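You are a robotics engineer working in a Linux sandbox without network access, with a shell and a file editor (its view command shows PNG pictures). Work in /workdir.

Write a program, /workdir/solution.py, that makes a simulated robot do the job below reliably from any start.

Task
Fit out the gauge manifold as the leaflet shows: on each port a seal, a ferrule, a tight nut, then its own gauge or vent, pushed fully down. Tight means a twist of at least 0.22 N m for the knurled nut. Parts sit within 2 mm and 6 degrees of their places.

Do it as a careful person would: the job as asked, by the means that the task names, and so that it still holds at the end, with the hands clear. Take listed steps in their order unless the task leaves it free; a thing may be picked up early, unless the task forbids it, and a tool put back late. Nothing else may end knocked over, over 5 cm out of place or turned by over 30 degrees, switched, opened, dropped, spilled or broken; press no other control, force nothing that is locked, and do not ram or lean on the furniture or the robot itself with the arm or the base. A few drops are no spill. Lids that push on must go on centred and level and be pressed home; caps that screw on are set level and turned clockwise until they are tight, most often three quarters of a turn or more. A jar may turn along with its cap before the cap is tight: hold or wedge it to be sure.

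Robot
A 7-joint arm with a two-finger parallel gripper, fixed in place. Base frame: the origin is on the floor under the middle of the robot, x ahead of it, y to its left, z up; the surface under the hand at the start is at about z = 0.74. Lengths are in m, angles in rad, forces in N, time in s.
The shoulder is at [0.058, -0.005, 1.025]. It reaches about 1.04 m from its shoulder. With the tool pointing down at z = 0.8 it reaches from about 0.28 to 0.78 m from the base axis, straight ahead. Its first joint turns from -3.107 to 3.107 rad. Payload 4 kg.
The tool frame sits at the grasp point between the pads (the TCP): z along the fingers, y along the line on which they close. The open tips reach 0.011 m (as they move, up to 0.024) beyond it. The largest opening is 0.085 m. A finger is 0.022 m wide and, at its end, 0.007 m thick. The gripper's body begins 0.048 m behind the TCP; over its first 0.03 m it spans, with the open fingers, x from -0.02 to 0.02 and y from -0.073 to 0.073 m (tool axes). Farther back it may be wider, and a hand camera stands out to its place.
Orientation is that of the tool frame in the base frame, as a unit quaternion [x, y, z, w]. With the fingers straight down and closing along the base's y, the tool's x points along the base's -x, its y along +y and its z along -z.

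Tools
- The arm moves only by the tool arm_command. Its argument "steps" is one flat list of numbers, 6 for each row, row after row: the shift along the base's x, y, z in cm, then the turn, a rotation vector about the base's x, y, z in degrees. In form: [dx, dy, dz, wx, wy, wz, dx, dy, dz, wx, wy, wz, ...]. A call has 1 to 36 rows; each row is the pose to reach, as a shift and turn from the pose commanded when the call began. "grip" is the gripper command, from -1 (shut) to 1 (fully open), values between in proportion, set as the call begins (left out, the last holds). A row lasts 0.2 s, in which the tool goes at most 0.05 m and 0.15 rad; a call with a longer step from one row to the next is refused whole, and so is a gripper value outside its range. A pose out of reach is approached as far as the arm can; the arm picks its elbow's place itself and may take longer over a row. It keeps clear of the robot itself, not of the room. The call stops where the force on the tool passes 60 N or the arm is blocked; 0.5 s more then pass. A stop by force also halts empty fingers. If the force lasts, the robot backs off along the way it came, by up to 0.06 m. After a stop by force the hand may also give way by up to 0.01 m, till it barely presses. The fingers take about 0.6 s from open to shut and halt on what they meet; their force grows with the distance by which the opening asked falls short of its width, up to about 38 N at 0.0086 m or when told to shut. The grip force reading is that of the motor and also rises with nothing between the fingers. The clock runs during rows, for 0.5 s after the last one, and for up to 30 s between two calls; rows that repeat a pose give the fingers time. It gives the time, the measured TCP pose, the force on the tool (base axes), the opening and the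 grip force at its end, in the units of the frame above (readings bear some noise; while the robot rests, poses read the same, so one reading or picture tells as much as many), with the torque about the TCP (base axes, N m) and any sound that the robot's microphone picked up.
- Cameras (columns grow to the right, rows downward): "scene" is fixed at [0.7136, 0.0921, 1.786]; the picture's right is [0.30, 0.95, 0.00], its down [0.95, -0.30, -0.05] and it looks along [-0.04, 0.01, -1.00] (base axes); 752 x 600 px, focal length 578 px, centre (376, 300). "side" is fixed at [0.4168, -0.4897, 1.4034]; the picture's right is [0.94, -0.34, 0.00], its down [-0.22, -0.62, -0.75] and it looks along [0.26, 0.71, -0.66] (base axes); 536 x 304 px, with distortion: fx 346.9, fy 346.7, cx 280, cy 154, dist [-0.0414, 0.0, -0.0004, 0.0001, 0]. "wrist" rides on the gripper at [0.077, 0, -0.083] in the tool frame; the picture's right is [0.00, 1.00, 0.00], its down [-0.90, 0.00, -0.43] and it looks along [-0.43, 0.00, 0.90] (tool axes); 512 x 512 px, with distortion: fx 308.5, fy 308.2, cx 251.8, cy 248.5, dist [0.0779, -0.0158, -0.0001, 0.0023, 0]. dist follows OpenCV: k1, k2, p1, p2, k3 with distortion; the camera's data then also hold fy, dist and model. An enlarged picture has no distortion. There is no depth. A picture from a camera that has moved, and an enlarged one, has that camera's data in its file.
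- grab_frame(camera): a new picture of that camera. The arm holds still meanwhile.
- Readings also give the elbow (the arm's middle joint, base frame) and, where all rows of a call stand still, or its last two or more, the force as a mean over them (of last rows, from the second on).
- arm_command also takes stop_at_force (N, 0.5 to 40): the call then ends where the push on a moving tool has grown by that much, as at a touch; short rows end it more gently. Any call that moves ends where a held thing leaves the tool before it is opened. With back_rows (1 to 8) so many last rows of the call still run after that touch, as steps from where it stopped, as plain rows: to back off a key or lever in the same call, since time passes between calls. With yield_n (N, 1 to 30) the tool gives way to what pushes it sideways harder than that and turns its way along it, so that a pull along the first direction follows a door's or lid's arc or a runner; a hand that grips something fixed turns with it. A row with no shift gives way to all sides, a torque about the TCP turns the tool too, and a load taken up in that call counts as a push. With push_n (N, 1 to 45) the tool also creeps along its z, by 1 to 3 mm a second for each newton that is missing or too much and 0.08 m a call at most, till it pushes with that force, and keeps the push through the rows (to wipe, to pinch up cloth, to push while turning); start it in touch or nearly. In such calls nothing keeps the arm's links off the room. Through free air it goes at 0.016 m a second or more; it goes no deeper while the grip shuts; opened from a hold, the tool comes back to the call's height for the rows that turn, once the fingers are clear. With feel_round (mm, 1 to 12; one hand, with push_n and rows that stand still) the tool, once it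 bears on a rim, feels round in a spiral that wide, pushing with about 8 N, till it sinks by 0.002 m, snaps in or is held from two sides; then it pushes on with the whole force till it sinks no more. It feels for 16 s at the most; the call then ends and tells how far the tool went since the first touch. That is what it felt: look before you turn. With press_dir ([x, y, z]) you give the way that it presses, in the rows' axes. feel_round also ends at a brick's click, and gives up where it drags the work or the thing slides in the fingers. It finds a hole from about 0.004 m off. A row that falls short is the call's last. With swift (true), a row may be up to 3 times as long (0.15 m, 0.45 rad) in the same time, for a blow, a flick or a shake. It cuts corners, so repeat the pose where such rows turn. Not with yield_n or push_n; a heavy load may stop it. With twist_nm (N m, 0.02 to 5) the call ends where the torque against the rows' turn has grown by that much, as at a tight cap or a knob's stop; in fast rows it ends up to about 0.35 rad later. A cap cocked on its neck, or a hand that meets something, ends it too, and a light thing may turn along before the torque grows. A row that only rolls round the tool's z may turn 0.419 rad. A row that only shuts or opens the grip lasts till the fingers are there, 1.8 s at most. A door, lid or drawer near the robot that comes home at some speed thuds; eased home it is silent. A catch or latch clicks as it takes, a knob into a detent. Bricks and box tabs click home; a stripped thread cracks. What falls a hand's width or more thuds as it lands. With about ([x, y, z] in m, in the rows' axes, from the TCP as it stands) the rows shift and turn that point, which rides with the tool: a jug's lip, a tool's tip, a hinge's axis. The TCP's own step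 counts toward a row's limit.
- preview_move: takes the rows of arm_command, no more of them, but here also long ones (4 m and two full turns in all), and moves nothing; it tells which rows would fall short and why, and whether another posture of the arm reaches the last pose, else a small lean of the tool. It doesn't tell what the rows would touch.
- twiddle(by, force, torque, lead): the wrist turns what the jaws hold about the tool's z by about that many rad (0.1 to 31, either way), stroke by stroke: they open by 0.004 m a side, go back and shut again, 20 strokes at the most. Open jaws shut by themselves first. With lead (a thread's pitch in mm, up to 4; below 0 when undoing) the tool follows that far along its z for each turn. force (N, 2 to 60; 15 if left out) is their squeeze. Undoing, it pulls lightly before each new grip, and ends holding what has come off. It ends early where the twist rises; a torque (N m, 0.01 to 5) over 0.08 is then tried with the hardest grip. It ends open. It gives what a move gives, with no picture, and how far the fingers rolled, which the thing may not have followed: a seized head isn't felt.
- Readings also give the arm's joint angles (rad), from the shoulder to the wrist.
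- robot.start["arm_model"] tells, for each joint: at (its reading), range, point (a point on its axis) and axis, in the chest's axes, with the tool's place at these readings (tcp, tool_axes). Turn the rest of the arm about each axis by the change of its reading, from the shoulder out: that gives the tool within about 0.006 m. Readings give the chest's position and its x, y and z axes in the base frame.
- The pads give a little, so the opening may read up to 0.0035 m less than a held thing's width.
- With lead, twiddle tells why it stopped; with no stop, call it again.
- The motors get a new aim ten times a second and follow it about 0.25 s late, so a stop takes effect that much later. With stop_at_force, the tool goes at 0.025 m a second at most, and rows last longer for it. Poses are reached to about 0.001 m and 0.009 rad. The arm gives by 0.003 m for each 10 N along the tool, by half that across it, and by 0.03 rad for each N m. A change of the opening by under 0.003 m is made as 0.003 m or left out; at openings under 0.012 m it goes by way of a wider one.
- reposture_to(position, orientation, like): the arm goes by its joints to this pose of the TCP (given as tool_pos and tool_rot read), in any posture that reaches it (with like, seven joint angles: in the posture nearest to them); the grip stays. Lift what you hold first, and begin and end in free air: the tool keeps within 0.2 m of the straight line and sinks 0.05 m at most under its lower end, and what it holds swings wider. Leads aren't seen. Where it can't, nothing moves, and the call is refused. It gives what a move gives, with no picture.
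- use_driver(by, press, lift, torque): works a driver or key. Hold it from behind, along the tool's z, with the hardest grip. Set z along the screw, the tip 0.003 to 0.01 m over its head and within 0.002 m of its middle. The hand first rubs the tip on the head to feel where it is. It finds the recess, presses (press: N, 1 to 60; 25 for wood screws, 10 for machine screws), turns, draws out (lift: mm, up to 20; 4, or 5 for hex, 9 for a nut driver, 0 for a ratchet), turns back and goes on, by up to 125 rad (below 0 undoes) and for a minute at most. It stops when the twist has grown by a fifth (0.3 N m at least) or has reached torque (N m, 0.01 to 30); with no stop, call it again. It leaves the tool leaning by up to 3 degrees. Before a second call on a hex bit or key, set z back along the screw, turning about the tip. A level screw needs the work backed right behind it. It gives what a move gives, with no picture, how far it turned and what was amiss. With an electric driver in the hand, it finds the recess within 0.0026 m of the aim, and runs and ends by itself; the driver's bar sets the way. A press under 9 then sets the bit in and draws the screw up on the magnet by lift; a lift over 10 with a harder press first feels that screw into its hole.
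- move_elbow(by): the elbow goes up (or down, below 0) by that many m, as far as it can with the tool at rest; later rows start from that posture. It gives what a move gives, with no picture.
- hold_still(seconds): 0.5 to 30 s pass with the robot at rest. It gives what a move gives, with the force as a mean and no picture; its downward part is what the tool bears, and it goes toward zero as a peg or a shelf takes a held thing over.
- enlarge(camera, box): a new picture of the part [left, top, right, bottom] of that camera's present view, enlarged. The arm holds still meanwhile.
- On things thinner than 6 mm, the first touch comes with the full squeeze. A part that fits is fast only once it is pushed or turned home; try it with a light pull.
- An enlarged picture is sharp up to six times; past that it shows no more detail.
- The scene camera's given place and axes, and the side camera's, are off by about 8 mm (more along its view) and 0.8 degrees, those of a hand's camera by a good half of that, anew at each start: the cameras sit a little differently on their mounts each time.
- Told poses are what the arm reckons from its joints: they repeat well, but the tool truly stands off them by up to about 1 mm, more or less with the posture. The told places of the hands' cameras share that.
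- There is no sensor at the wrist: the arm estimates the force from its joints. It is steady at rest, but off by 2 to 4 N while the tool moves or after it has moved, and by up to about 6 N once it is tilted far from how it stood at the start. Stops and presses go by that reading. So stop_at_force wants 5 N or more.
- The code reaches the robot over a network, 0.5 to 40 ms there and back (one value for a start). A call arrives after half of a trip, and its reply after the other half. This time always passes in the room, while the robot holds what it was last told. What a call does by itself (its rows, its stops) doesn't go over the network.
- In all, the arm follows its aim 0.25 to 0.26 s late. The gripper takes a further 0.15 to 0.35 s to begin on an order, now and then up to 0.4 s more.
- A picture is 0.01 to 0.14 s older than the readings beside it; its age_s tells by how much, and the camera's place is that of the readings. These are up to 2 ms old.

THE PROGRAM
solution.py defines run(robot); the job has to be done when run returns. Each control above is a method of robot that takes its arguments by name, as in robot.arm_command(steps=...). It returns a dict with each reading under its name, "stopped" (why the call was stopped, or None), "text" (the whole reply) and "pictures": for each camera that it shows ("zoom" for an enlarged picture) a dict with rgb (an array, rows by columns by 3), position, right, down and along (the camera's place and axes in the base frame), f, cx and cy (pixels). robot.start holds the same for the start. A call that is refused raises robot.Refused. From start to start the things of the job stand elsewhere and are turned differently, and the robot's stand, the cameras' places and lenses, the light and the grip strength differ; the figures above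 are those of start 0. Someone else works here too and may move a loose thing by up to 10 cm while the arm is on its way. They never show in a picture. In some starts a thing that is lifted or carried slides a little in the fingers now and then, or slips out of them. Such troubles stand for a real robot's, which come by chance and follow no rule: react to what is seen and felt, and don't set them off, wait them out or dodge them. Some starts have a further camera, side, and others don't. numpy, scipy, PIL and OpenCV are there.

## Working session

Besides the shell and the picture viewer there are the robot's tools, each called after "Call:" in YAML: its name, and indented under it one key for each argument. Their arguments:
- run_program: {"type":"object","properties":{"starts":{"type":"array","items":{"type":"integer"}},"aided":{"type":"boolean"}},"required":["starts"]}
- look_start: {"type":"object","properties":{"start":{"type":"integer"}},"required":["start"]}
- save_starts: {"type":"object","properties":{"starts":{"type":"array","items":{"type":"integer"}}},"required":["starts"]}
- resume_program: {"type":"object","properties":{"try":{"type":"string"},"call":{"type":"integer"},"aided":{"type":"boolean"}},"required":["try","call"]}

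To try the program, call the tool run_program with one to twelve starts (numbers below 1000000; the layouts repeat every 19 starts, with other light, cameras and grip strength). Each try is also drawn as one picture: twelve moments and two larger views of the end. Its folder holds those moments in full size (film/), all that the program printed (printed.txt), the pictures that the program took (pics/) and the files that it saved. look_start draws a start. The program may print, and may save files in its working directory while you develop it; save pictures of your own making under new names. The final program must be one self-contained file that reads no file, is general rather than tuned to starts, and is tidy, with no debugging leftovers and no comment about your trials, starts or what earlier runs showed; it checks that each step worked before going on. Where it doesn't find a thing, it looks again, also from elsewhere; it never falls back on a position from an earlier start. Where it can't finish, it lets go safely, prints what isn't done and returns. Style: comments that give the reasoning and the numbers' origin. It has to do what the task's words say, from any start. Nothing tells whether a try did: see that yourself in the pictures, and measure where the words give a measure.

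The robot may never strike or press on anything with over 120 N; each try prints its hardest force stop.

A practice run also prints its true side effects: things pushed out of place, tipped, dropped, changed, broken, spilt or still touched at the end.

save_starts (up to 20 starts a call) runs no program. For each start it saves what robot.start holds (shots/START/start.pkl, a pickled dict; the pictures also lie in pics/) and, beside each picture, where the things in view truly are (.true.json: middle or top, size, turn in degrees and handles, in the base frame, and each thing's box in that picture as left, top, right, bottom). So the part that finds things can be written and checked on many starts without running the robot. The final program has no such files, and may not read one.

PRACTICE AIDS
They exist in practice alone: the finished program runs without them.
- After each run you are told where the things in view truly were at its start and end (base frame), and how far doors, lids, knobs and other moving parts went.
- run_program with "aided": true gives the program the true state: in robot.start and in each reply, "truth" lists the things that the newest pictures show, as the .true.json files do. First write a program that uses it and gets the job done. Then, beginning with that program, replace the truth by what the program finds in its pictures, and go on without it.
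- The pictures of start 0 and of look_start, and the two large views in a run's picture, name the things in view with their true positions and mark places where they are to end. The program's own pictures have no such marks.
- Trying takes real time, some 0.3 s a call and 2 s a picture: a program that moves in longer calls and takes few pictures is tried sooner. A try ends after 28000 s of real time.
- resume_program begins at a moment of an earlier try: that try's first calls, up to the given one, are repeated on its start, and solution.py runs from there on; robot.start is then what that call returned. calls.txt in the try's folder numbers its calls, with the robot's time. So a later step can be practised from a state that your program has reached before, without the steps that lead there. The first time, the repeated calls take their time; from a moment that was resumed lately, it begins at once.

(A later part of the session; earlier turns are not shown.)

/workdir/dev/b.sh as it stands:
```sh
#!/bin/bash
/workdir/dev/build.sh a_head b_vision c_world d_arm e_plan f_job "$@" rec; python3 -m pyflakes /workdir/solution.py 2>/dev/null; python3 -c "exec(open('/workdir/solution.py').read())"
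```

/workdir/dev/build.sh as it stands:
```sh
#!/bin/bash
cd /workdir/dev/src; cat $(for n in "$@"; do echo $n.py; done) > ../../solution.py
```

Call:
run_program:
  starts: [1000,1001,1002,1003,1004,1005,1006,1007,1008,1009,1010,1011]
  aided: false

```text
start 1000: the program ran to its end; ended at 1083 s after 512 calls; force stops 0; side effects: none; picture: runs/055_start1000/film.png
truly, at the start (base frame, m): rubber seal middle [0.729, -0.082, 0.757], turned -74.0 degrees; brass ferrule middle [0.543, 0.226, 0.745], turned -26.0 degrees; thermal gauge middle [0.398, 0.524, 0.76], turned -121.0 degrees; rubber seal middle [0.712, -0.024, 0.757], turned -74.0 degrees; brass ferrule middle [0.695, 0.172, 0.745], turned 153.0 degrees; thermocouple gauge middle [0.373, 0.459, 0.793], turned -63.0 degrees; rubber seal middle [0.671, -0.098, 0.757], turned -74.0 degrees; brass ferrule middle [0.667, 0.41, 0.745], turned 112.0 degrees; cold cathode gauge middle [0.476, 0.417, 0.765], turned -116.0 degrees; rubber seal middle [0.655, -0.04, 0.757], turned -74.0 degrees; brass ferrule middle [0.455, 0.185, 0.745], turned 35.0 degrees; vent fitting middle [0.344, 0.621, 0.754], turned -162.0 degrees; knurled nut middle [0.517, 0.043, 0.749], turned -105.0 degrees; knurled nut middle [0.411, 0.349, 0.749], turned -148.0 degrees; knurled nut middle [0.651, 0.093, 0.749], turned -177.0 degrees; knurled nut middle [0.436, -0.048, 0.749], turned -61.0 degrees
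truly, at the end (base frame, m): brass ferrule middle [0.585, 0.38, 0.817], turned -6.0 degrees; thermal gauge middle [0.585, 0.38, 0.85], turned 97.0 degrees; brass ferrule middle [0.585, 0.14, 0.817], turned 142.0 degrees; thermocouple gauge middle [0.585, 0.3, 0.849], turned -95.0 degrees; brass ferrule middle [0.585, 0.3, 0.817], turned 111.0 degrees; cold cathode gauge middle [0.585, 0.22, 0.851], turned -96.0 degrees; brass ferrule middle [0.585, 0.22, 0.817], turned 35.0 degrees; vent fitting middle [0.585, 0.14, 0.842], turned 114.0 degrees; knurled nut middle [0.585, 0.3, 0.817], turned -116.0 degrees; knurled nut middle [0.585, 0.14, 0.817], turned 165.0 degrees; knurled nut middle [0.585, 0.22, 0.817], turned 146.0 degrees; knurled nut middle [0.585, 0.38, 0.817], turned -89.0 degrees; seal board middle [0.692, -0.061, 0.747], turned -74.0 degrees; leaflet middle [0.841, 0.347, 0.873], turned -91.0 degrees

start 1001: the program ran to its end; ended at 1084 s after 508 calls; force stops 0; side effects: none; picture: runs/055_start1001/film.png
truly, at the start (base frame, m): rubber seal middle [0.734, -0.182, 0.757], turned -113.0 degrees; brass ferrule middle [0.585, 0.008, 0.745], turned -151.0 degrees; thermal gauge middle [0.589, 0.123, 0.794], turned 118.0 degrees; rubber seal middle [0.758, -0.127, 0.757], turned -113.0 degrees; brass ferrule middle [0.773, 0.217, 0.745], turned -120.0 degrees; thermocouple gauge middle [0.571, 0.254, 0.793], turned 16.0 degrees; rubber seal middle [0.679, -0.159, 0.757], turned -113.0 degrees; brass ferrule middle [0.526, 0.128, 0.745], turned -133.0 degrees; cold cathode gauge middle [0.776, 0.462, 0.795], turned -6.0 degrees; rubber seal middle [0.703, -0.103, 0.757], turned -113.0 degrees; brass ferrule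 middle [0.549, 0.479, 0.745], turned -141.0 degrees; vent fitting middle [0.576, 0.41, 0.786], turned 172.0 degrees; knurled nut middle [0.767, 0.321, 0.749], turned 138.0 degrees; knurled nut middle [0.771, 0.005, 0.749], turned -141.0 degrees; knurled nut middle [0.56, -0.064, 0.749], turned -141.0 degrees; knurled nut middle [0.75, 0.111, 0.749], turned -48.0 degrees
truly, at the end (base frame, m): brass ferrule middle [0.685, 0.04, 0.817], turned -152.0 degrees; thermal gauge middle [0.685, 0.28, 0.85], turned 122.0 degrees; brass ferrule middle [0.685, 0.2, 0.817], turned -120.0 degrees; thermocouple gauge middle [0.685, 0.2, 0.849], turned 16.0 degrees; brass ferrule middle [0.685, 0.28, 0.817], turned -133.0 degrees; cold cathode gauge middle [0.685, 0.12, 0.851], turned 15.0 degrees; brass ferrule middle [0.685, 0.12, 0.817], turned 179.0 degrees; vent fitting middle [0.685, 0.04, 0.842], turned 158.0 degrees; knurled nut middle [0.685, 0.2, 0.817], turned 116.0 degrees; knurled nut middle [0.685, 0.04, 0.817], turned -162.0 degrees; knurled nut middle [0.685, 0.12, 0.817], turned -176.0 degrees; knurled nut middle [0.685, 0.28, 0.817], turned -43.0 degrees; leaflet middle [0.937, 0.227, 0.873], turned -86.0 degrees; seal board middle [0.718, -0.143, 0.747], turned -113.0 degrees; gauge holder middle [0.689, 0.445, 0.754], turned -83.0 degrees

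start 1002: the program ran to its end; ended at 1009 s after 488 calls; force stops 0; side effects: none; picture: runs/055_start1002/film.png
truly, at the start (base frame, m): rubber seal middle [0.627, -0.187, 0.757], turned -93.0 degrees; brass ferrule middle [0.568, 0.089, 0.745], turned 124.0 degrees; thermal gauge middle [0.545, 0.254, 0.794], turned -43.0 degrees; rubber seal middle [0.63, -0.127, 0.757], turned -93.0 degrees; brass ferrule middle [0.519, 0.056, 0.745], turned 5.0 degrees; thermocouple gauge middle [0.558, 0.423, 0.793], turned -57.0 degrees; rubber seal middle [0.567, -0.184, 0.757], turned -93.0 degrees; brass ferrule middle [0.581, 0.349, 0.745], turned -104.0 degrees; cold cathode gauge middle [0.749, 0.149, 0.795], turned -83.0 degrees; rubber seal middle [0.57, -0.124, 0.757], turned -93.0 degrees; brass ferrule middle [0.854, 0.237, 0.745], turned -164.0 degrees; vent fitting middle [0.639, 0.261, 0.786], turned 131.0 degrees; knurled nut middle [0.493, -0.151, 0.749], turned 15.0 degrees; knurled nut middle [0.47, -0.275, 0.749], turned 122.0 degrees; knurled nut middle [0.75, -0.144, 0.749], turned 36.0 degrees; knurled nut middle [0.561, -0.261, 0.749], turned -123.0 degrees
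truly, at the end (base frame, m): rubber seal middle [0.685, 0.099, 0.81], turned -87.0 degrees; brass ferrule middle [0.685, -0.06, 0.817], turned 123.0 degrees; thermal gauge middle [0.685, 0.18, 0.85], turned -47.0 degrees; rubber seal middle [0.685, 0.02, 0.81], turned -91.0 degrees; brass ferrule middle [0.685, 0.02, 0.817], turned 6.0 degrees; thermocouple gauge middle [0.685, 0.1, 0.849], turned -38.0 degrees; rubber seal middle [0.685, 0.18, 0.81], turned -92.0 degrees; brass ferrule middle [0.685, 0.1, 0.817], turned -134.0 degrees; cold cathode gauge middle [0.685, 0.02, 0.851], turned -82.0 degrees; rubber seal middle [0.685, -0.061, 0.81], turned -93.0 degrees; brass ferrule middle [0.685, 0.18, 0.817], turned -174.0 degrees; vent fitting middle [0.685, -0.06, 0.842], turned 102.0 degrees; knurled nut middle [0.685, 0.02, 0.817], turned -15.0 degrees; knurled nut middle [0.685, 0.18, 0.817], turned 125.0 degrees; knurled nut middle [0.685, -0.06, 0.817], turned 8.0 degrees; knurled nut middle [0.685, 0.1, 0.817], turned -148.0 degrees

start 1003: the program ran to its end; ended at 1051 s after 508 calls; force stops 0; side effects: none; picture: runs/055_start1003/film.png
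truly, at the start (base frame, m): rubber seal middle [0.727, -0.2, 0.757], turned -99.0 degrees; brass ferrule middle [0.55, -0.07, 0.745], turned -33.0 degrees; thermal gauge middle [0.64, 0.527, 0.794], turned -82.0 degrees; rubber seal middle [0.736, -0.141, 0.757], turned -99.0 degrees; brass ferrule middle [0.563, 0.08, 0.745], turned -140.0 degrees; thermocouple gauge middle [0.575, 0.234, 0.793], turned -18.0 degrees; rubber seal middle [0.668, -0.191, 0.757], turned -99.0 degrees; brass ferrule middle [0.766, 0.222, 0.745], turned 42.0 degrees; cold cathode gauge middle [0.755, 0.303, 0.795], turned -104.0 degrees; rubber seal middle [0.677, -0.132, 0.757], turned -99.0 degrees; brass ferrule middle [0.483, 0.323, 0.745], turned -24.0 degrees; vent fitting middle [0.495, 0.424, 0.786], turned 6.0 degrees; knurled nut middle [0.461, -0.043, 0.749], turned 99.0 degrees; knurled nut middle [0.633, 0.099, 0.749], turned -66.0 degrees; knurled nut middle [0.554, -0.154, 0.749], turned 163.0 degrees; knurled nut middle [0.566, 0.001, 0.749], turned -30.0 degrees
truly, at the end (base frame, m): rubber seal middle [0.685, 0.23, 0.81], turned -81.0 degrees; brass ferrule middle [0.685, 0.07, 0.817], turned -33.0 degrees; thermal gauge middle [0.685, 0.23, 0.85], turned -102.0 degrees; rubber seal middle [0.685, 0.07, 0.81], turned -101.0 degrees; brass ferrule middle [0.685, -0.01, 0.817], turned -140.0 degrees; thermocouple gauge middle [0.685, 0.15, 0.849], turned -28.0 degrees; rubber seal middle [0.685, 0.15, 0.81], turned -90.0 degrees; brass ferrule middle [0.685, 0.23, 0.817], turned 43.0 degrees; cold cathode gauge middle [0.685, 0.07, 0.851], turned -108.0 degrees; rubber seal middle [0.685, -0.01, 0.81], turned -100.0 degrees; brass ferrule middle [0.685,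 0.15, 0.817], turned -24.0 degrees; vent fitting middle [0.685, -0.01, 0.842], turned 11.0 degrees; knurled nut middle [0.685, 0.23, 0.817], turned 77.0 degrees; knurled nut middle [0.685, 0.15, 0.817], turned -62.0 degrees; knurled nut middle [0.685, 0.07, 0.817], turned 147.0 degrees; knurled nut middle [0.685, -0.01, 0.817], turned -73.0 degrees

start 1004: the program ran to its end; ended at 1055 s after 520 calls; force stops 0; side effects: none; picture: runs/055_start1004/film.png
truly, at the start (base frame, m): rubber seal middle [0.665, -0.076, 0.757], turned -58.0 degrees; brass ferrule middle [0.416, 0.224, 0.745], turned 170.0 degrees; thermal gauge middle [0.473, 0.514, 0.794], turned -101.0 degrees; rubber seal middle [0.633, -0.025, 0.757], turned -58.0 degrees; brass ferrule middle [0.684, 0.231, 0.745], turned 63.0 degrees; thermocouple gauge middle [0.544, 0.392, 0.793], turned 31.0 degrees; rubber seal middle [0.614, -0.108, 0.757], turned -58.0 degrees; brass ferrule middle [0.572, 0.231, 0.745], turned 33.0 degrees; cold cathode gauge middle [0.531, 0.313, 0.795], turned 143.0 degrees; rubber seal middle [0.582, -0.057, 0.757], turned -58.0 degrees; brass ferrule middle [0.464, 0.267, 0.745], turned 166.0 degrees; vent fitting middle [0.591, 0.636, 0.786], turned -7.0 degrees; knurled nut middle [0.484, 0.087, 0.749], turned 70.0 degrees; knurled nut middle [0.549, 0.148, 0.749], turned -99.0 degrees; knurled nut middle [0.468, -0.142, 0.749], turned -74.0 degrees; knurled nut middle [0.501, -0.05, 0.749], turned 3.0 degrees
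truly, at the end (base frame, m): rubber seal middle [0.635, 0.17, 0.81], turned -59.0 degrees; brass ferrule middle [0.635, 0.33, 0.817], turned 170.0 degrees; thermal gauge middle [0.635, 0.33, 0.85], turned -101.0 degrees; rubber seal middle [0.635, 0.33, 0.81], turned -60.0 degrees; brass ferrule middle [0.635, 0.09, 0.817], turned 99.0 degrees; thermocouple gauge middle [0.635, 0.25, 0.849], turned 30.0 degrees; rubber seal middle [0.635, 0.25, 0.81], turned -54.0 degrees; brass ferrule middle [0.635, 0.25, 0.817], turned 53.0 degrees; cold cathode gauge middle [0.635, 0.17, 0.851], turned 142.0 degrees; rubber seal middle [0.635, 0.09, 0.81], turned -58.0 degrees; brass ferrule middle [0.635, 0.17, 0.817], turned 166.0 degrees; vent fitting middle [0.635, 0.09, 0.842], turned -3.0 degrees; knurled nut middle [0.635, 0.25, 0.817], turned 21.0 degrees; knurled nut middle [0.635, 0.09, 0.817], turned -140.0 degrees; knurled nut middle [0.635, 0.33, 0.817], turned -90.0 degrees; knurled nut middle [0.635, 0.17, 0.817], turned -31.0 degrees

start 1005: the program ran to its end; ended at 1014 s after 498 calls; force stops 0; side effects: none; picture: runs/055_start1005/film.png
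truly, at the start (base frame, m): rubber seal middle [0.617, -0.231, 0.757], turned -76.0 degrees; brass ferrule middle [0.533, 0.052, 0.745], turned -138.0 degrees; thermal gauge middle [0.483, 0.49, 0.794], turned 121.0 degrees; rubber seal middle [0.603, -0.173, 0.757], turned -76.0 degrees; brass ferrule middle [0.678, 0.031, 0.745], turned -115.0 degrees; thermocouple gauge middle [0.667, 0.264, 0.793], turned 170.0 degrees; rubber seal middle [0.559, -0.245, 0.757], turned -76.0 degrees; brass ferrule middle [0.651, 0.107, 0.745], turned -83.0 degrees; cold cathode gauge middle [0.386, 0.378, 0.795], turned 75.0 degrees; rubber seal middle [0.545, -0.187, 0.757], turned -76.0 degrees; brass ferrule middle [0.444, -0.05, 0.745], turned -47.0 degrees; vent fitting middle [0.442, 0.145, 0.786], turned -105.0 degrees; knurled nut middle [0.407, -0.122, 0.749], turned -1.0 degrees; knurled nut middle [0.675, 0.201, 0.749], turned 51.0 degrees; knurled nut middle [0.76, -0.244, 0.749], turned 58.0 degrees; knurled nut middle [0.502, -0.322, 0.749], turned 78.0 degrees
truly, at the end (base frame, m): brass ferrule middle [0.585, -0.06, 0.817], turned -136.0 degrees; thermal gauge middle [0.585, 0.18, 0.85], turned 121.0 degrees; brass ferrule middle [0.585, 0.02, 0.817], turned -135.0 degrees; thermocouple gauge middle [0.585, 0.1, 0.849], turned 159.0 degrees; brass ferrule middle [0.585, 0.18, 0.817], turned -83.0 degrees; cold cathode gauge middle [0.585, 0.02, 0.851], turned 64.0 degrees; brass ferrule middle [0.585, 0.1, 0.817], turned -46.0 degrees; vent fitting middle [0.585, -0.06, 0.842], turned -104.0 degrees; knurled nut middle [0.585, 0.18, 0.817], turned -57.0 degrees; knurled nut middle [0.585, -0.06, 0.817], turned -16.0 degrees; knurled nut middle [0.585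, 0.1, 0.817], turned 16.0 degrees; knurled nut middle [0.585, 0.02, 0.817], turned 10.0 degrees; leaflet middle [0.835, 0.15, 0.873], turned -94.0 degrees; gauge holder middle [0.595, 0.36, 0.754], turned -90.0 degrees

start 1006: the program ran to its end; ended at 1033 s after 496 calls; force stops 0; side effects: none; picture: runs/055_start1006/film.png
truly, at the start (base frame, m): rubber seal middle [0.701, -0.187, 0.757], turned -102.0 degrees; brass ferrule middle [0.516, 0.282, 0.745], turned 55.0 degrees; thermal gauge middle [0.877, 0.398, 0.794], turned 172.0 degrees; rubber seal middle [0.713, -0.129, 0.757], turned -102.0 degrees; brass ferrule middle [0.473, 0.198, 0.745], turned 87.0 degrees; thermocouple gauge middle [0.717, 0.548, 0.793], turned -31.0 degrees; rubber seal middle [0.642, -0.175, 0.757], turned -102.0 degrees; brass ferrule middle [0.484, 0.392, 0.745], turned 139.0 degrees; cold cathode gauge middle [0.564, 0.197, 0.795], turned -106.0 degrees; rubber seal middle [0.655, -0.117, 0.757], turned -102.0 degrees; brass ferrule middle [0.805, 0.418, 0.745], turned 121.0 degrees; vent fitting middle [0.722, 0.137, 0.786], turned -58.0 degrees; knurled nut middle [0.579, 0.106, 0.749], turned 151.0 degrees; knurled nut middle [0.791, -0.284, 0.749], turned 143.0 degrees; knurled nut middle [0.567, -0.133, 0.749], turned 129.0 degrees; knurled nut middle [0.507, 0.058, 0.749], turned 46.0 degrees
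truly, at the end (base frame, m): rubber seal middle [0.685, 0.07, 0.81], turned -98.0 degrees; brass ferrule middle [0.685, 0.07, 0.817], turned 56.0 degrees; thermal gauge middle [0.685, 0.23, 0.85], turned 131.0 degrees; rubber seal middle [0.685, 0.149, 0.81], turned -110.0 degrees; brass ferrule middle [0.685, 0.15, 0.817], turned 35.0 degrees; thermocouple gauge middle [0.717, 0.548, 0.793], turned -31.0 degrees; rubber seal middle [0.685, -0.01, 0.81], turned -99.0 degrees; brass ferrule middle [0.685, -0.01, 0.817], turned 128.0 degrees; cold cathode gauge middle [0.685, 0.07, 0.851], turned -115.0 degrees; rubber seal middle [0.685, 0.23, 0.81], turned -103.0 degrees; brass ferrule middle [0.685, 0.23, 0.817], turned 91.0 degrees; vent fitting middle [0.685, -0.01, 0.842], turned -50.0 degrees; knurled nut middle [0.685, 0.07, 0.817], turned 116.0 degrees; knurled nut middle [0.685, 0.23, 0.817], turned 159.0 degrees; knurled nut middle [0.685, -0.01, 0.817], turned 107.0 degrees; knurled nut middle [0.685, 0.15, 0.817], turned 30.0 degrees
Not done on port 3 from the end cap: thermocouple gauge

start 1007: the program ran to its end; ended at 1105 s after 562 calls; force stops 0; side effects: none; picture: runs/055_start1007/film.png
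truly, at the start (base frame, m): rubber seal middle [0.741, -0.128, 0.757], turned -98.0 degrees; brass ferrule middle [0.728, 0.136, 0.745], turned 113.0 degrees; thermal gauge middle [0.585, 0.206, 0.794], turned 79.0 degrees; rubber seal middle [0.749, -0.069, 0.757], turned -98.0 degrees; brass ferrule middle [0.511, 0.061, 0.745], turned -15.0 degrees; thermocouple gauge middle [0.634, 0.291, 0.793], turned 178.0 degrees; rubber seal middle [0.682, -0.12, 0.757], turned -98.0 degrees; brass ferrule middle [0.571, 0.437, 0.745], turned 134.0 degrees; cold cathode gauge middle [0.795, 0.562, 0.795], turned -150.0 degrees; rubber seal middle [0.69, -0.061, 0.757], turned -98.0 degrees; brass ferrule middle [0.554, 0.274, 0.745], turned 85.0 degrees; vent fitting middle [0.812, 0.394, 0.786], turned 4.0 degrees; knurled nut middle [0.581, 0.083, 0.749], turned 25.0 degrees; knurled nut middle [0.777, 0.028, 0.749], turned -146.0 degrees; knurled nut middle [0.786, 0.15, 0.749], turned -101.0 degrees; knurled nut middle [0.575, -0.137, 0.749], turned -13.0 degrees
truly, at the end (base frame, m): rubber seal middle [0.685, 0.2, 0.81], turned -81.0 degrees; brass ferrule middle [0.685, 0.28, 0.817], turned 113.0 degrees; thermal gauge middle [0.685, 0.28, 0.85], turned 77.0 degrees; rubber seal middle [0.685, 0.04, 0.81], turned -97.0 degrees; brass ferrule middle [0.685, 0.12, 0.817], turned -16.0 degrees; thermocouple gauge middle [0.685, 0.2, 0.849], turned 178.0 degrees; rubber seal middle [0.685, 0.12, 0.81], turned -87.0 degrees; brass ferrule middle [0.685, 0.04, 0.817], turned 124.0 degrees; cold cathode gauge middle [0.685, 0.12, 0.851], turned -121.0 degrees; rubber seal middle [0.685, 0.28, 0.81], turned -38.0 degrees; brass ferrule middle [0.685, 0.2, 0.817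], turned 115.0 degrees; vent fitting middle [0.685, 0.04, 0.842], turned 13.0 degrees; knurled nut middle [0.685, 0.04, 0.817], turned 16.0 degrees; knurled nut middle [0.685, 0.12, 0.817], turned 165.0 degrees; knurled nut middle [0.685, 0.28, 0.817], turned -82.0 degrees; knurled nut middle [0.685, 0.2, 0.817], turned -27.0 degrees

start 1008: the program ran to its end; ended at 1155 s after 552 calls; force stops 0; side effects: none; picture: runs/055_start1008/film.png
truly, at the start (base frame, m): rubber seal middle [0.644, -0.123, 0.757], turned -124.0 degrees; brass ferrule middle [0.633, 0.076, 0.745], turned -145.0 degrees; thermal gauge middle [0.671, 0.284, 0.794], turned 43.0 degrees; rubber seal middle [0.678, -0.073, 0.757], turned -124.0 degrees; brass ferrule middle [0.687, 0.142, 0.745], turned -100.0 degrees; thermocouple gauge middle [0.766, 0.567, 0.793], turned 91.0 degrees; rubber seal middle [0.595, -0.089, 0.757], turned -124.0 degrees; brass ferrule middle [0.452, 0.607, 0.745], turned 88.0 degrees; cold cathode gauge middle [0.625, 0.462, 0.795], turned -105.0 degrees; rubber seal middle [0.629, -0.039, 0.757], turned -124.0 degrees; brass ferrule middle [0.418, 0.119, 0.745], turned -125.0 degrees; vent fitting middle [0.402, 0.415, 0.786], turned 146.0 degrees; knurled nut middle [0.474, 0.449, 0.749], turned -63.0 degrees; knurled nut middle [0.496, 0.269, 0.749], turned -69.0 degrees; knurled nut middle [0.459, -0.074, 0.749], turned -170.0 degrees; knurled nut middle [0.423, 0.013, 0.749], turned 77.0 degrees
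truly, at the end (base frame, m): thermal gauge middle [0.585, 0.38, 0.85], turned 43.0 degrees; brass ferrule middle [0.585, 0.14, 0.817], turned -100.0 degrees; thermocouple gauge middle [0.585, 0.3, 0.849], turned 40.0 degrees; brass ferrule middle [0.585, 0.3, 0.817], turned 87.0 degrees; cold cathode gauge middle [0.585, 0.22, 0.851], turned -111.0 degrees; brass ferrule middle [0.585, 0.22, 0.817], turned -125.0 degrees; vent fitting middle [0.585, 0.14, 0.842], turned 130.0 degrees; knurled nut middle [0.585, 0.22, 0.817], turned -121.0 degrees; knurled nut middle [0.585, 0.14, 0.817], turned 101.0 degrees; knurled nut middle [0.585, 0.38, 0.817], turned 159.0 degrees; knurled nut middle [0.585, 0.3, 0.817], turned 75.0 degrees; leaflet middle [0.853, 0.21, 0.873], turned -98.0 degrees; gauge holder middle [0.595, 0.56, 0.754], turned -90.0 degrees

start 1009: the program ran to its end; ended at 1053 s after 499 calls; force stops 0; side effects: none; picture: runs/055_start1009/film.png
truly, at the start (base frame, m): rubber seal middle [0.702, -0.128, 0.757], turned -98.0 degrees; brass ferrule middle [0.422, 0.264, 0.745], turned 147.0 degrees; thermal gauge middle [0.691, 0.646, 0.794], turned 3.0 degrees; rubber seal middle [0.711, -0.069, 0.757], turned -98.0 degrees; brass ferrule middle [0.572, -0.065, 0.745], turned 161.0 degrees; thermocouple gauge middle [0.518, 0.265, 0.793], turned 33.0 degrees; rubber seal middle [0.643, -0.12, 0.757], turned -98.0 degrees; brass ferrule middle [0.468, 0.203, 0.745], turned 25.0 degrees; cold cathode gauge middle [0.809, 0.632, 0.795], turned 105.0 degrees; rubber seal middle [0.651, -0.06, 0.757], turned -98.0 degrees; brass ferrule middle [0.553, 0.412, 0.745], turned 172.0 degrees; vent fitting middle [0.542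, 0.216, 0.754], turned 111.0 degrees; knurled nut middle [0.58, 0.026, 0.749], turned 101.0 degrees; knurled nut middle [0.726, 0.014, 0.749], turned 23.0 degrees; knurled nut middle [0.495, 0.12, 0.749], turned 173.0 degrees; knurled nut middle [0.542, -0.195, 0.749], turned 93.0 degrees
truly, at the end (base frame, m): rubber seal middle [0.635, 0.329, 0.81], turned -77.0 degrees; brass ferrule middle [0.635, 0.33, 0.817], turned 147.0 degrees; thermal gauge middle [0.635, 0.33, 0.85], turned -38.0 degrees; rubber seal middle [0.635, 0.17, 0.81], turned -87.0 degrees; brass ferrule middle [0.635, 0.17, 0.817], turned 164.0 degrees; thermocouple gauge middle [0.635, 0.25, 0.849], turned 51.0 degrees; rubber seal middle [0.635, 0.25, 0.81], turned -76.0 degrees; brass ferrule middle [0.635, 0.25, 0.817], turned 26.0 degrees; cold cathode gauge middle [0.635, 0.17, 0.851], turned 155.0 degrees; rubber seal middle [0.635, 0.09, 0.81], turned -81.0 degrees; brass ferrule middle [0.635, 0.09, 0.817], turned 171.0 degrees; vent fitting middle [0.635, 0.09, 0.842], turned 71.0 degrees; knurled nut middle [0.635, 0.09, 0.817], turned 62.0 degrees; knurled nut middle [0.635, 0.17, 0.817], turned -3.0 degrees; knurled nut middle [0.635, 0.25, 0.817], turned 147.0 degrees; knurled nut middle [0.635, 0.33, 0.817], turned 85.0 degrees

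start 1010: the program ran to its end; ended at 1052 s after 509 calls; force stops 0; side effects: none; picture: runs/055_start1010/film.png
truly, at the start (base frame, m): rubber seal middle [0.357, -0.569, 0.757], turned -114.0 degrees; brass ferrule middle [0.44, -0.596, 0.745], turned -49.0 degrees; thermal gauge middle [0.844, -0.1, 0.794], turned 40.0 degrees; rubber seal middle [0.381, -0.514, 0.757], turned -114.0 degrees; brass ferrule middle [0.663, -0.26, 0.745], turned -14.0 degrees; thermocouple gauge middle [0.506, -0.257, 0.793], turned -128.0 degrees; rubber seal middle [0.302, -0.544, 0.757], turned -114.0 degrees; brass ferrule middle [0.503, -0.17, 0.745], turned 84.0 degrees; cold cathode gauge middle [0.614, -0.118, 0.795], turned -138.0 degrees; rubber seal middle [0.326, -0.489, 0.757], turned -114.0 degrees; brass ferrule middle [0.677, 0.014, 0.745], turned 135.0 degrees; vent fitting middle [0.6, -0.395, 0.786], turned -26.0 degrees; knurled nut middle [0.475, -0.321, 0.749], turned 120.0 degrees; knurled nut middle [0.403, -0.253, 0.749], turned -31.0 degrees; knurled nut middle [0.344, -0.369, 0.749], turned 110.0 degrees; knurled nut middle [0.256, -0.398, 0.749], turned -4.0 degrees
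truly, at the end (base frame, m): brass ferrule middle [0.498, -0.4, 0.817], turned -18.0 degrees; thermal gauge middle [0.612, -0.287, 0.85], turned 16.0 degrees; brass ferrule middle [0.612, -0.286, 0.817], turned -55.0 degrees; thermocouple gauge middle [0.555, -0.343, 0.849], turned -128.0 degrees; brass ferrule middle [0.442, -0.457, 0.817], turned 84.0 degrees; cold cathode gauge middle [0.498, -0.4, 0.851], turned -146.0 degrees; brass ferrule middle [0.556, -0.343, 0.817], turned 130.0 degrees; vent fitting middle [0.442, -0.456, 0.842], turned -26.0 degrees; knurled nut middle [0.612, -0.286, 0.817], turned 114.0 degrees; knurled nut middle [0.555, -0.343, 0.817], turned -55.0 degrees; knurled nut middle [0.442, -0.456, 0.817], turned 88.0 degrees; knurled nut middle [0.499, -0.4, 0.817], turned -28.0 degrees; gauge holder middle [0.746, -0.166, 0.754], turned -135.0 degrees; leaflet middle [0.671, -0.588, 0.873], turned -141.0 degrees

start 1011: the program ran to its end; ended at 1015 s after 498 calls; force stops 0; side effects: none; picture: runs/055_start1011/film.png
truly, at the start (base frame, m): rubber seal middle [0.579, -0.179, 0.757], turned -79.0 degrees; brass ferrule middle [0.411, 0.183, 0.745], turned 1.0 degrees; thermal gauge middle [0.39, 0.252, 0.794], turned -89.0 degrees; rubber seal middle [0.568, -0.12, 0.757], turned -79.0 degrees; brass ferrule middle [0.688, 0.05, 0.745], turned -10.0 degrees; thermocouple gauge middle [0.471, 0.528, 0.793], turned 74.0 degrees; rubber seal middle [0.52, -0.19, 0.757], turned -79.0 degrees; brass ferrule middle [0.354, 0.002, 0.745], turned -81.0 degrees; cold cathode gauge middle [0.56, 0.429, 0.795], turned 167.0 degrees; rubber seal middle [0.509, -0.131, 0.757], turned -79.0 degrees; brass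 ferrule middle [0.436, 0.056, 0.745], turned -11.0 degrees; vent fitting middle [0.491, 0.051, 0.786], turned -114.0 degrees; knurled nut middle [0.424, -0.111, 0.749], turned -78.0 degrees; knurled nut middle [0.682, -0.07, 0.749], turned -85.0 degrees; knurled nut middle [0.489, 0.174, 0.749], turned 139.0 degrees; knurled nut middle [0.479, -0.036, 0.749], turned -76.0 degrees
truly, at the end (base frame, m): brass ferrule middle [0.585, 0.07, 0.817], turned 1.0 degrees; thermal gauge middle [0.585, 0.23, 0.85], turned -105.0 degrees; brass ferrule middle [0.585, -0.01, 0.817], turned -19.0 degrees; thermocouple gauge middle [0.585, 0.15, 0.849], turned 84.0 degrees; brass ferrule middle [0.585, 0.15, 0.817], turned -80.0 degrees; cold cathode gauge middle [0.585, 0.07, 0.851], turned 167.0 degrees; brass ferrule middle [0.585, 0.23, 0.817], turned -11.0 degrees; vent fitting middle [0.585, -0.01, 0.842], turned -113.0 degrees; knurled nut middle [0.585, 0.23, 0.817], turned -94.0 degrees; knurled nut middle [0.585, 0.07, 0.817], turned -122.0 degrees; knurled nut middle [0.585, -0.01, 0.817], turned 85.0 degrees; knurled nut middle [0.585, 0.15, 0.817], turned -118.0 degrees; leaflet middle [0.844, 0.127, 0.873], turned -89.0 degrees; gauge holder middle [0.535, 0.346, 0.754], turned -89.0 degrees; seal board middle [0.545, -0.155, 0.747], turned -79.0 degrees
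```

View /workdir/runs/055_start1006/film.png

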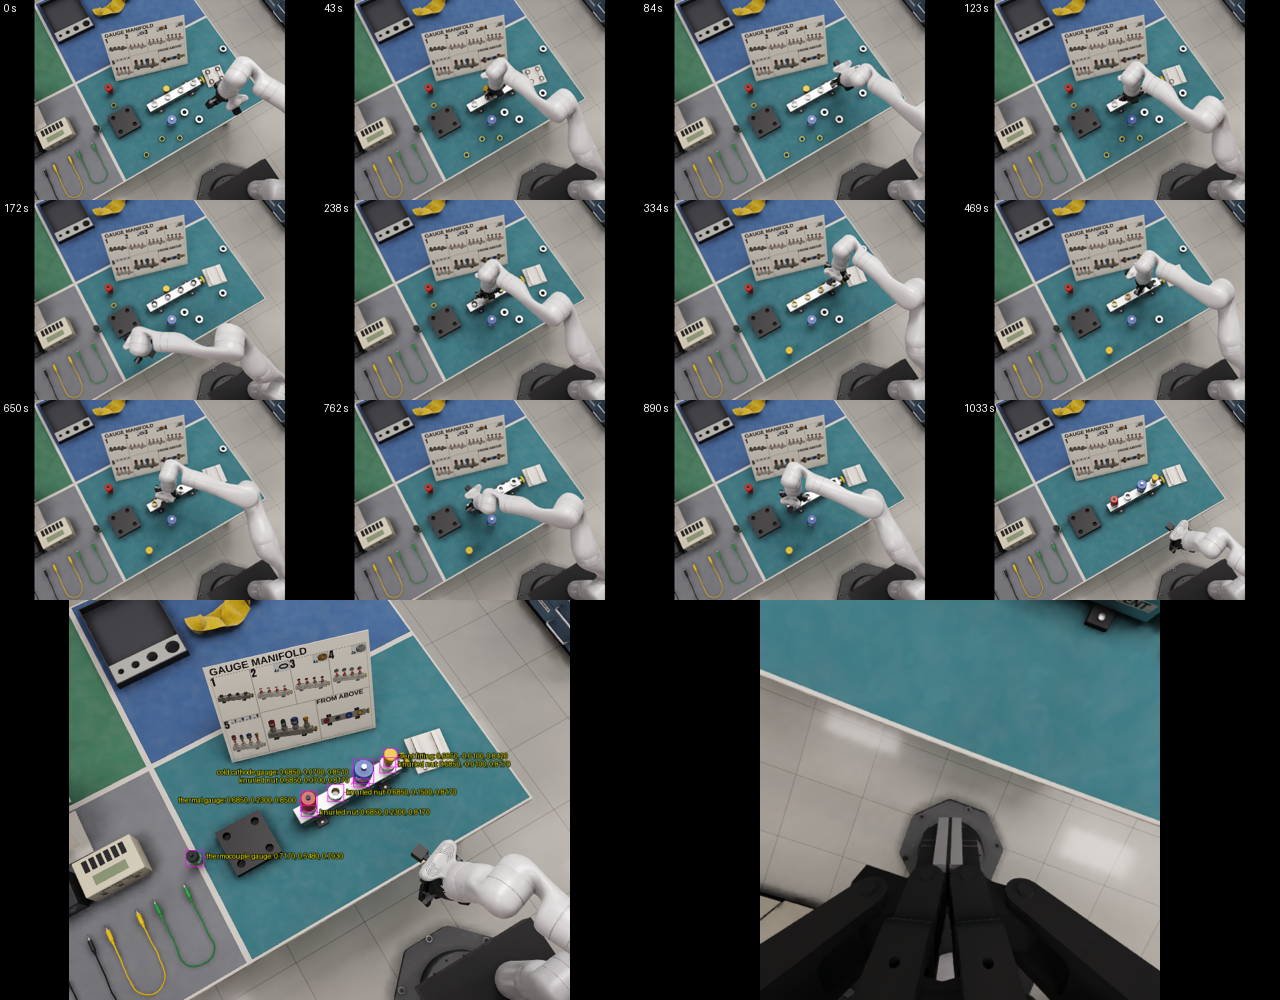

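```bash
cd /workdir; ls runs/055_start1006 runs/055_start1006/film; ls runs/055_start1006/pics | tail -40; tail -45 runs/055_start1006/calls.txt
```

```text
runs/055_start1006:
calls.txt
film
film.png
pics
printed.txt
solution.py

runs/055_start1006/film:
00_0s.png
01_43s.png
02_84s.png
03_123s.png
04_172s.png
05_238s.png
06_334s.png
07_469s.png
08_650s.png
09_762s.png
10_890s.png
11_1033s.png
481_zoom.json
481_zoom.png
486_zoom.json
486_zoom.png
487_zoom.json
487_zoom.png
494_zoom.json
494_zoom.png
499_zoom.json
499_zoom.png
501_zoom.json
501_zoom.png
507_zoom.json
507_zoom.png
508_zoom.json
508_zoom.png
515_zoom.json
515_zoom.png
520_zoom.json
520_zoom.png
522_zoom.json
522_zoom.png
527_zoom.json
527_zoom.png
528_zoom.json
528_zoom.png
536_zoom.json
536_zoom.png
541_zoom.json
541_zoom.png
543_zoom.json
543_zoom.png
545_zoom.json
545_zoom.png
547_zoom.json
547_zoom.png
549_zoom.json
549_zoom.png
551_zoom.json
551_zoom.png
452 948.9 s enlarge
453 949.4 s enlarge
454 951.4 s arm_command
455 956.5 s arm_command
456 957.9 s arm_command
457 959.1 s arm_command
458 960.8 s arm_command
459 962.8 s arm_command
460 962.8 s enlarge
461 964.4 s arm_command
462 969.9 s arm_command
463 971.6 s arm_command
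464 975.6 s arm_command
465 975.7 s enlarge
466 978.0 s arm_command
467 978.0 s enlarge
468 982.4 s arm_command
469 984.1 s arm_command
470 986.5 s arm_command
471 988.9 s arm_command
472 988.9 s enlarge
473 989.2 s enlarge
474 991.2 s arm_command
475 997.9 s arm_command
476 999.9 s arm_command
477 1001.0 s arm_command
478 1003.0 s arm_command
479 1005.3 s arm_command
480 1005.3 s enlarge
481 1007.0 s arm_command
482 1012.5 s arm_command
483 1014.3 s arm_command
484 1017.6 s arm_command
485 1017.6 s enlarge
486 1020.4 s arm_command
487 1020.4 s enlarge
488 1023.2 s arm_command
489 1023.3 s enlarge
490 1026.2 s arm_command
491 1026.2 s enlarge
492 1029.0 s arm_command
493 1029.1 s enlarge
494 1031.4 s arm_command
495 1031.5 s enlarge
496 1032.8 s arm_command
```

```bash
cd /workdir; dev/b.sh
```

```text
(no output)
```

Call:
run_program:
  starts: [1006,1008]
  aided: true

```text
start 1006: the program ran to its end; ended at 1066 s after 503 calls; force stops 0; side effects: none; picture: runs/056_start1006/film.png
truly, at the start (base frame, m): rubber seal middle [0.701, -0.187, 0.757], turned -102.0 degrees; brass ferrule middle [0.516, 0.282, 0.745], turned 55.0 degrees; thermal gauge middle [0.877, 0.398, 0.794], turned 172.0 degrees; rubber seal middle [0.713, -0.129, 0.757], turned -102.0 degrees; brass ferrule middle [0.473, 0.198, 0.745], turned 87.0 degrees; thermocouple gauge middle [0.717, 0.548, 0.793], turned -31.0 degrees; rubber seal middle [0.642, -0.175, 0.757], turned -102.0 degrees; brass ferrule middle [0.484, 0.392, 0.745], turned 139.0 degrees; cold cathode gauge middle [0.564, 0.197, 0.795], turned -106.0 degrees; rubber seal middle [0.655, -0.117, 0.757], turned -102.0 degrees; brass ferrule middle [0.805, 0.418, 0.745], turned 121.0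 degrees; vent fitting middle [0.722, 0.137, 0.786], turned -58.0 degrees; knurled nut middle [0.579, 0.106, 0.749], turned 151.0 degrees; knurled nut middle [0.791, -0.284, 0.749], turned 143.0 degrees; knurled nut middle [0.567, -0.133, 0.749], turned 129.0 degrees; knurled nut middle [0.507, 0.058, 0.749], turned 46.0 degrees
truly, at the end (base frame, m): rubber seal middle [0.685, 0.07, 0.81], turned -100.0 degrees; brass ferrule middle [0.685, 0.069, 0.817], turned 56.0 degrees; thermal gauge middle [0.685, 0.23, 0.85], turned 132.0 degrees; rubber seal middle [0.685, 0.149, 0.81], turned -98.0 degrees; brass ferrule middle [0.685, 0.15, 0.817], turned 36.0 degrees; thermocouple gauge middle [0.717, 0.548, 0.793], turned -31.0 degrees; rubber seal middle [0.685, -0.01, 0.81], turned -98.0 degrees; brass ferrule middle [0.685, -0.01, 0.817], turned 128.0 degrees; cold cathode gauge middle [0.685, 0.07, 0.851], turned -116.0 degrees; rubber seal middle [0.685, 0.23, 0.81], turned -103.0 degrees; brass ferrule middle [0.685, 0.23, 0.817], turned 91.0 degrees; vent fitting middle [0.685, -0.01, 0.842], turned -49.0 degrees; knurled nut middle [0.685, 0.07, 0.817], turned 109.0 degrees; knurled nut middle [0.685, 0.23, 0.817], turned 156.0 degrees; knurled nut middle [0.685, -0.01, 0.817], turned 111.0 degrees; knurled nut middle [0.685, 0.15, 0.817], turned 44.0 degrees
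Not done on port 3 from the end cap: thermocouple gauge
calls 503 wall 1166

start 1008: the program ran to its end; ended at 1041 s after 498 calls; force stops 0; side effects: none; picture: runs/056_start1008/film.png
truly, at the start (base frame, m): rubber seal middle [0.644, -0.123, 0.757], turned -124.0 degrees; brass ferrule middle [0.633, 0.076, 0.745], turned -145.0 degrees; thermal gauge middle [0.671, 0.284, 0.794], turned 43.0 degrees; rubber seal middle [0.678, -0.073, 0.757], turned -124.0 degrees; brass ferrule middle [0.687, 0.142, 0.745], turned -100.0 degrees; thermocouple gauge middle [0.766, 0.567, 0.793], turned 91.0 degrees; rubber seal middle [0.595, -0.089, 0.757], turned -124.0 degrees; brass ferrule middle [0.452, 0.607, 0.745], turned 88.0 degrees; cold cathode gauge middle [0.625, 0.462, 0.795], turned -105.0 degrees; rubber seal middle [0.629, -0.039, 0.757], turned -124.0 degrees; brass ferrule middle [0.418, 0.119, 0.745], turned -125.0 degrees; vent fitting middle [0.402, 0.415, 0.786], turned 146.0 degrees; knurled nut middle [0.474, 0.449, 0.749], turned -63.0 degrees; knurled nut middle [0.496, 0.269, 0.749], turned -69.0 degrees; knurled nut middle [0.459, -0.074, 0.749], turned -170.0 degrees; knurled nut middle [0.423, 0.013, 0.749], turned 77.0 degrees
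truly, at the end (base frame, m): thermal gauge middle [0.585, 0.38, 0.85], turned 40.0 degrees; brass ferrule middle [0.585, 0.14, 0.817], turned -101.0 degrees; thermocouple gauge middle [0.585, 0.3, 0.849], turned 36.0 degrees; brass ferrule middle [0.585, 0.3, 0.817], turned 87.0 degrees; cold cathode gauge middle [0.585, 0.22, 0.851], turned -106.0 degrees; brass ferrule middle [0.585, 0.38, 0.817], turned -125.0 degrees; vent fitting middle [0.585, 0.14, 0.842], turned 119.0 degrees; knurled nut middle [0.585, 0.22, 0.817], turned -125.0 degrees; knurled nut middle [0.585, 0.14, 0.817], turned -83.0 degrees; knurled nut middle [0.585, 0.38, 0.817], turned -174.0 degrees; knurled nut middle [0.585, 0.3, 0.817], turned 67.0 degrees; leaflet middle [0.853, 0.21, 0.873], turned -98.0 degrees; gauge holder middle [0.595, 0.56, 0.754], turned -90.0 degrees
calls 498 wall 1126
```

```bash
cd /workdir; grep -n -E "=====|TROUBLE|search|glimpse|STOP" runs/056_start1006/log.txt | cut -c1-160 | tail -40; grep "things" runs/056_start1006/log.txt | head -12 | grep -o -E "^\[[0-9]+\]|thermoc[^)]*\)" | paste -sd' '; grep -v travel runs/056_start1006/log.txt | tail -22 | cut -c1-200; grep -E "inspect ferrule|=====" runs/056_start1008/log.txt | grep -A1 "ferrule"
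```

```text
20:[31] search [] []
21:[31] ===== seal 0
36:[48] ===== seal 1
51:[65] ===== seal 2
66:[82] ===== seal 3
81:[99] ===== ferrule 0
96:[116] ===== ferrule 1
111:[133] ===== ferrule 2
126:[150] ===== ferrule 3
152:[181] ===== nut 0
169:[198] ===== tightening 0
185:[241] ===== nut 1
202:[258] ===== tightening 1
218:[301] ===== nut 2
235:[318] ===== tightening 2
251:[361] ===== nut 3
268:[378] ===== tightening 3
287:[430] ===== cold cathode gauge 1
306:[450] ===== vent fitting 0
325:[470] ===== thermal gauge 3
344:[490] ===== thermocouple gauge 2
345:[490] TROUBLE there is no room to take the thermocouple gauge
348:[492] TROUBLE there is no room to take the thermocouple gauge
351:[494] TROUBLE there is no room to take the thermocouple gauge
354:[496] ===== thermocouple gauge 2
355:[496] TROUBLE there is no room to take the thermocouple gauge
358:[498] TROUBLE there is no room to take the thermocouple gauge
361:[500] TROUBLE there is no room to take the thermocouple gauge
[31] [31] [31] thermoc_LYING(0.738 0.554 0.57) [33] thermoc_LYING(0.738 0.554 0.57) [50] thermoc_LYING(0.738 0.554 0.57) [67] thermoc_LYING(0.738 0.554 0.57) [84] thermoc_LYING(0.738 0.554 0.57) [101] thermoc_LYING(0.738 0.554 0.57) [118] thermoc_LYING(0.738 0.554 0.57) [135] thermoc_LYING(0.738 0.554 0.57) [152] thermoc_LYING(0.738 0.554 0.57) [169] thermoc_LYING(0.738 0.554 0.57)
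[479] hold thermal gauge w 0.0396 [ 0.27 -0.25 -0.14] 4.769 | [-0.28 -0.24 -0.21] pitch 0.3125 4.784 tilt 40.15 TRUE [-1.1  0.4  0.5] tilt 0
[480] port 3 nut [-0.075 -0.325  0.   ] 4.903
[482] descend [0.1133 0.1493 2.8576] [0.6 0.5 5.4] 
[482] short -0.1424
[487] colour 0.9988
[487] inspect thermal gauge [ 0.     -0.125  -0.5625]
[489] descend [0.6811 0.2945 5.9   ] [-2.7 -1.1  9.3] 
[489] push -0.09997
[490] ===== thermocouple gauge 2
[490] TROUBLE there is no room to take the thermocouple gauge
[492] things thermoc_LYING(0.738 0.554 0.57)
[492] TROUBLE there is no room to take the thermocouple gauge
[494] things thermoc_LYING(0.738 0.554 0.57)
[494] TROUBLE there is no room to take the thermocouple gauge
[496] things thermoc_LYING(0.738 0.554 0.57)
[496] ===== thermocouple gauge 2
[496] TROUBLE there is no room to take the thermocouple gauge
[498] things thermoc_LYING(0.738 0.554 0.57)
[498] TROUBLE there is no room to take the thermocouple gauge
[500] things thermoc_LYING(0.738 0.554 0.57)
[500] TROUBLE there is no room to take the thermocouple gauge
[502] things thermoc_LYING(0.738 0.554 0.57)
[99] ===== ferrule 0
[116] inspect ferrule [-0.4625  0.6375  0.    ]
[116] ===== ferrule 1
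[133] inspect ferrule [0.2125 0.375  0.    ]
[133] ===== ferrule 2
[150] inspect ferrule [0.4    0.9875 0.    ]
[150] ===== ferrule 3
[167] inspect ferrule [0.425 0.9   0.   ]
[167] ===== nut 0
```

```bash
cd /workdir; cat dev/lib.py dev/drops.py; ls runs/056_start1006/p00[23]*; python3 - <<'E'
import cv2,numpy as np
ims=[cv2.resize(cv2.imread(f'/workdir/runs/056_start1006/p{n:04d}_zoom.jpg'),(600,600)) for n in (29,31)]
cv2.imwrite('/workdir/v/a.png',np.hstack(ims))
E
```

```text
import sys,json,time,pickle,glob,os
def log(*a): pass
def src(*names): return ''.join(open('/workdir/dev/src/%s.py'%n).read() for n in names)
import numpy as np, cv2
np.set_printoptions(precision=3,suppress=True,linewidth=200)
def recs(d):
    out=[]; f=open(f'/workdir/runs/{d}/rec.pkl','rb')
    while True:
        try: n,kw,o=pickle.load(f)
        except EOFError: break
        for p in (o.get('pictures') or {}).values():
            if isinstance(p['rgb'],str): p['rgb']=cv2.imread(f'/workdir/runs/{d}/'+p['rgb'])[:,:,::-1]
            elif p['rgb'] is not None: p['rgb']=cv2.imdecode(p['rgb'],1)
        out.append((n,kw,o))
    return out
def truth(i): return json.load(open(f'/workdir/shots/{i%19}/pics/000_scene.true.json'))['things']
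def dots(im,v,P,col=(0,0,255),r=1):
    for u in v.pixels(P): cv2.circle(im,(int(round(u[0])),int(round(u[1]))),r,col,-1) if r else cv2.rectangle(im,(int(round(u[0])),int(round(u[1]))),(int(round(u[0])),int(round(u[1]))),col)
def bgr(v): return v.rgb[:,:,::-1].copy()
def sheet(ims,cols,size=None,out='/workdir/v/a.png'):
    if size: ims=[cv2.resize(i,(size,size),interpolation=cv2.INTER_AREA) for i in ims]
    ims=list(ims)
    while len(ims)%cols: ims.append(ims[0]*0)
    cv2.imwrite(out,np.vstack([np.hstack(ims[i:i+cols]) for i in range(0,len(ims),cols)]))
PAL=np.array([(142,130,68),(255,255,255),(0,0,0),(0,220,255),(0,0,255),(255,0,0),(0,200,0),(255,0,255),(90,90,90)],np.uint8)
def bench_of(G, path):
    S=eval(open(path).read()); P=lambda p: p and G['Pose'](np.array(p[0]), np.array(p[1])); N={s.name:s for s in G['RINGS']+G['GAUGES']}
    m,*rest=map(P,S['poses']); b=G['Bench'](m); b.rack,b.board,b.leaflet=rest
    b.things=[G['Thing'](N[n],P(p),s) for n,p,s in S['things']]; b.fitted=[[N[n] for n in x] for x in S['fitted']]; b.spots=np.array(S.get('spots',b.spots))
    return b,np.array(S['mount'])
import sys; sys.path.insert(0,'dev')
import pickle,glob,os,numpy as np,re
np.set_printoptions(precision=3,suppress=True,linewidth=200)
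def light(d):
    out=[]; f=open(f'/workdir/runs/{d}/rec.pkl','rb')
    while True:
        try: out.append(pickle.load(f))
        except EOFError: return out
if __name__=='__main__':
  for run in [r[5:] for a in sys.argv[1:] for r in sorted(glob.glob(f'runs/{a}*')) if os.path.exists(r+'/rec.pkl')]:
    R=light(run)
    for i,(n,kw,o) in enumerate(R):
        if o.get('stopped') and 'left the tool' in o['stopped']:
            g=max(j for j in range(i) if R[j][0]=='arm_command' and 'grip' in R[j][1] and len(R[j][1]['steps'])==6)
            p0=np.array(R[g][2]['tool_pos'])
            name=[m for m in re.findall(r'\[(\d+)\] measure (\w+)',open(f'runs/{run}/log.txt').read()) if int(m[0])<=i][-1][1]
            def T(j): return [t for t in R[j][2].get('truth') or [] if name in t['name'] and 'board' not in t['name'] and not (name=='thermal' and 'couple' in t['name'])]
            before=[np.array(t['centre']) for j in range(max(0,g-40),g) for t in T(j) if np.linalg.norm(np.array(t['centre'])-p0)>0.06]
            print(run,i,name,'t %.1f'%(o['time_s']-R[g][2]['time_s']),'calls',i-g,'from',p0,'to',np.array(o['tool_pos']),'w',R[g][2]['width'],R[g][2]['gripper_force'],'->',o['width'],o['stopped'][:17])
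            seen=None
            for j in range(i,min(i+9,len(R))):
                now=[(t['centre'],t.get('tilt')) for t in T(j) if all(np.linalg.norm(b-t['centre'])>0.003 for b in before)]
                if now and now!=seen: print('      ',j,now); seen=now
runs/056_start1006/p0020_zoom.jpg
runs/056_start1006/p0026_zoom.jpg
runs/056_start1006/p0027_zoom.jpg
runs/056_start1006/p0029_zoom.jpg
runs/056_start1006/p0031_zoom.jpg
runs/056_start1006/p0033_zoom.jpg
runs/056_start1006/p0035_zoom.jpg
```

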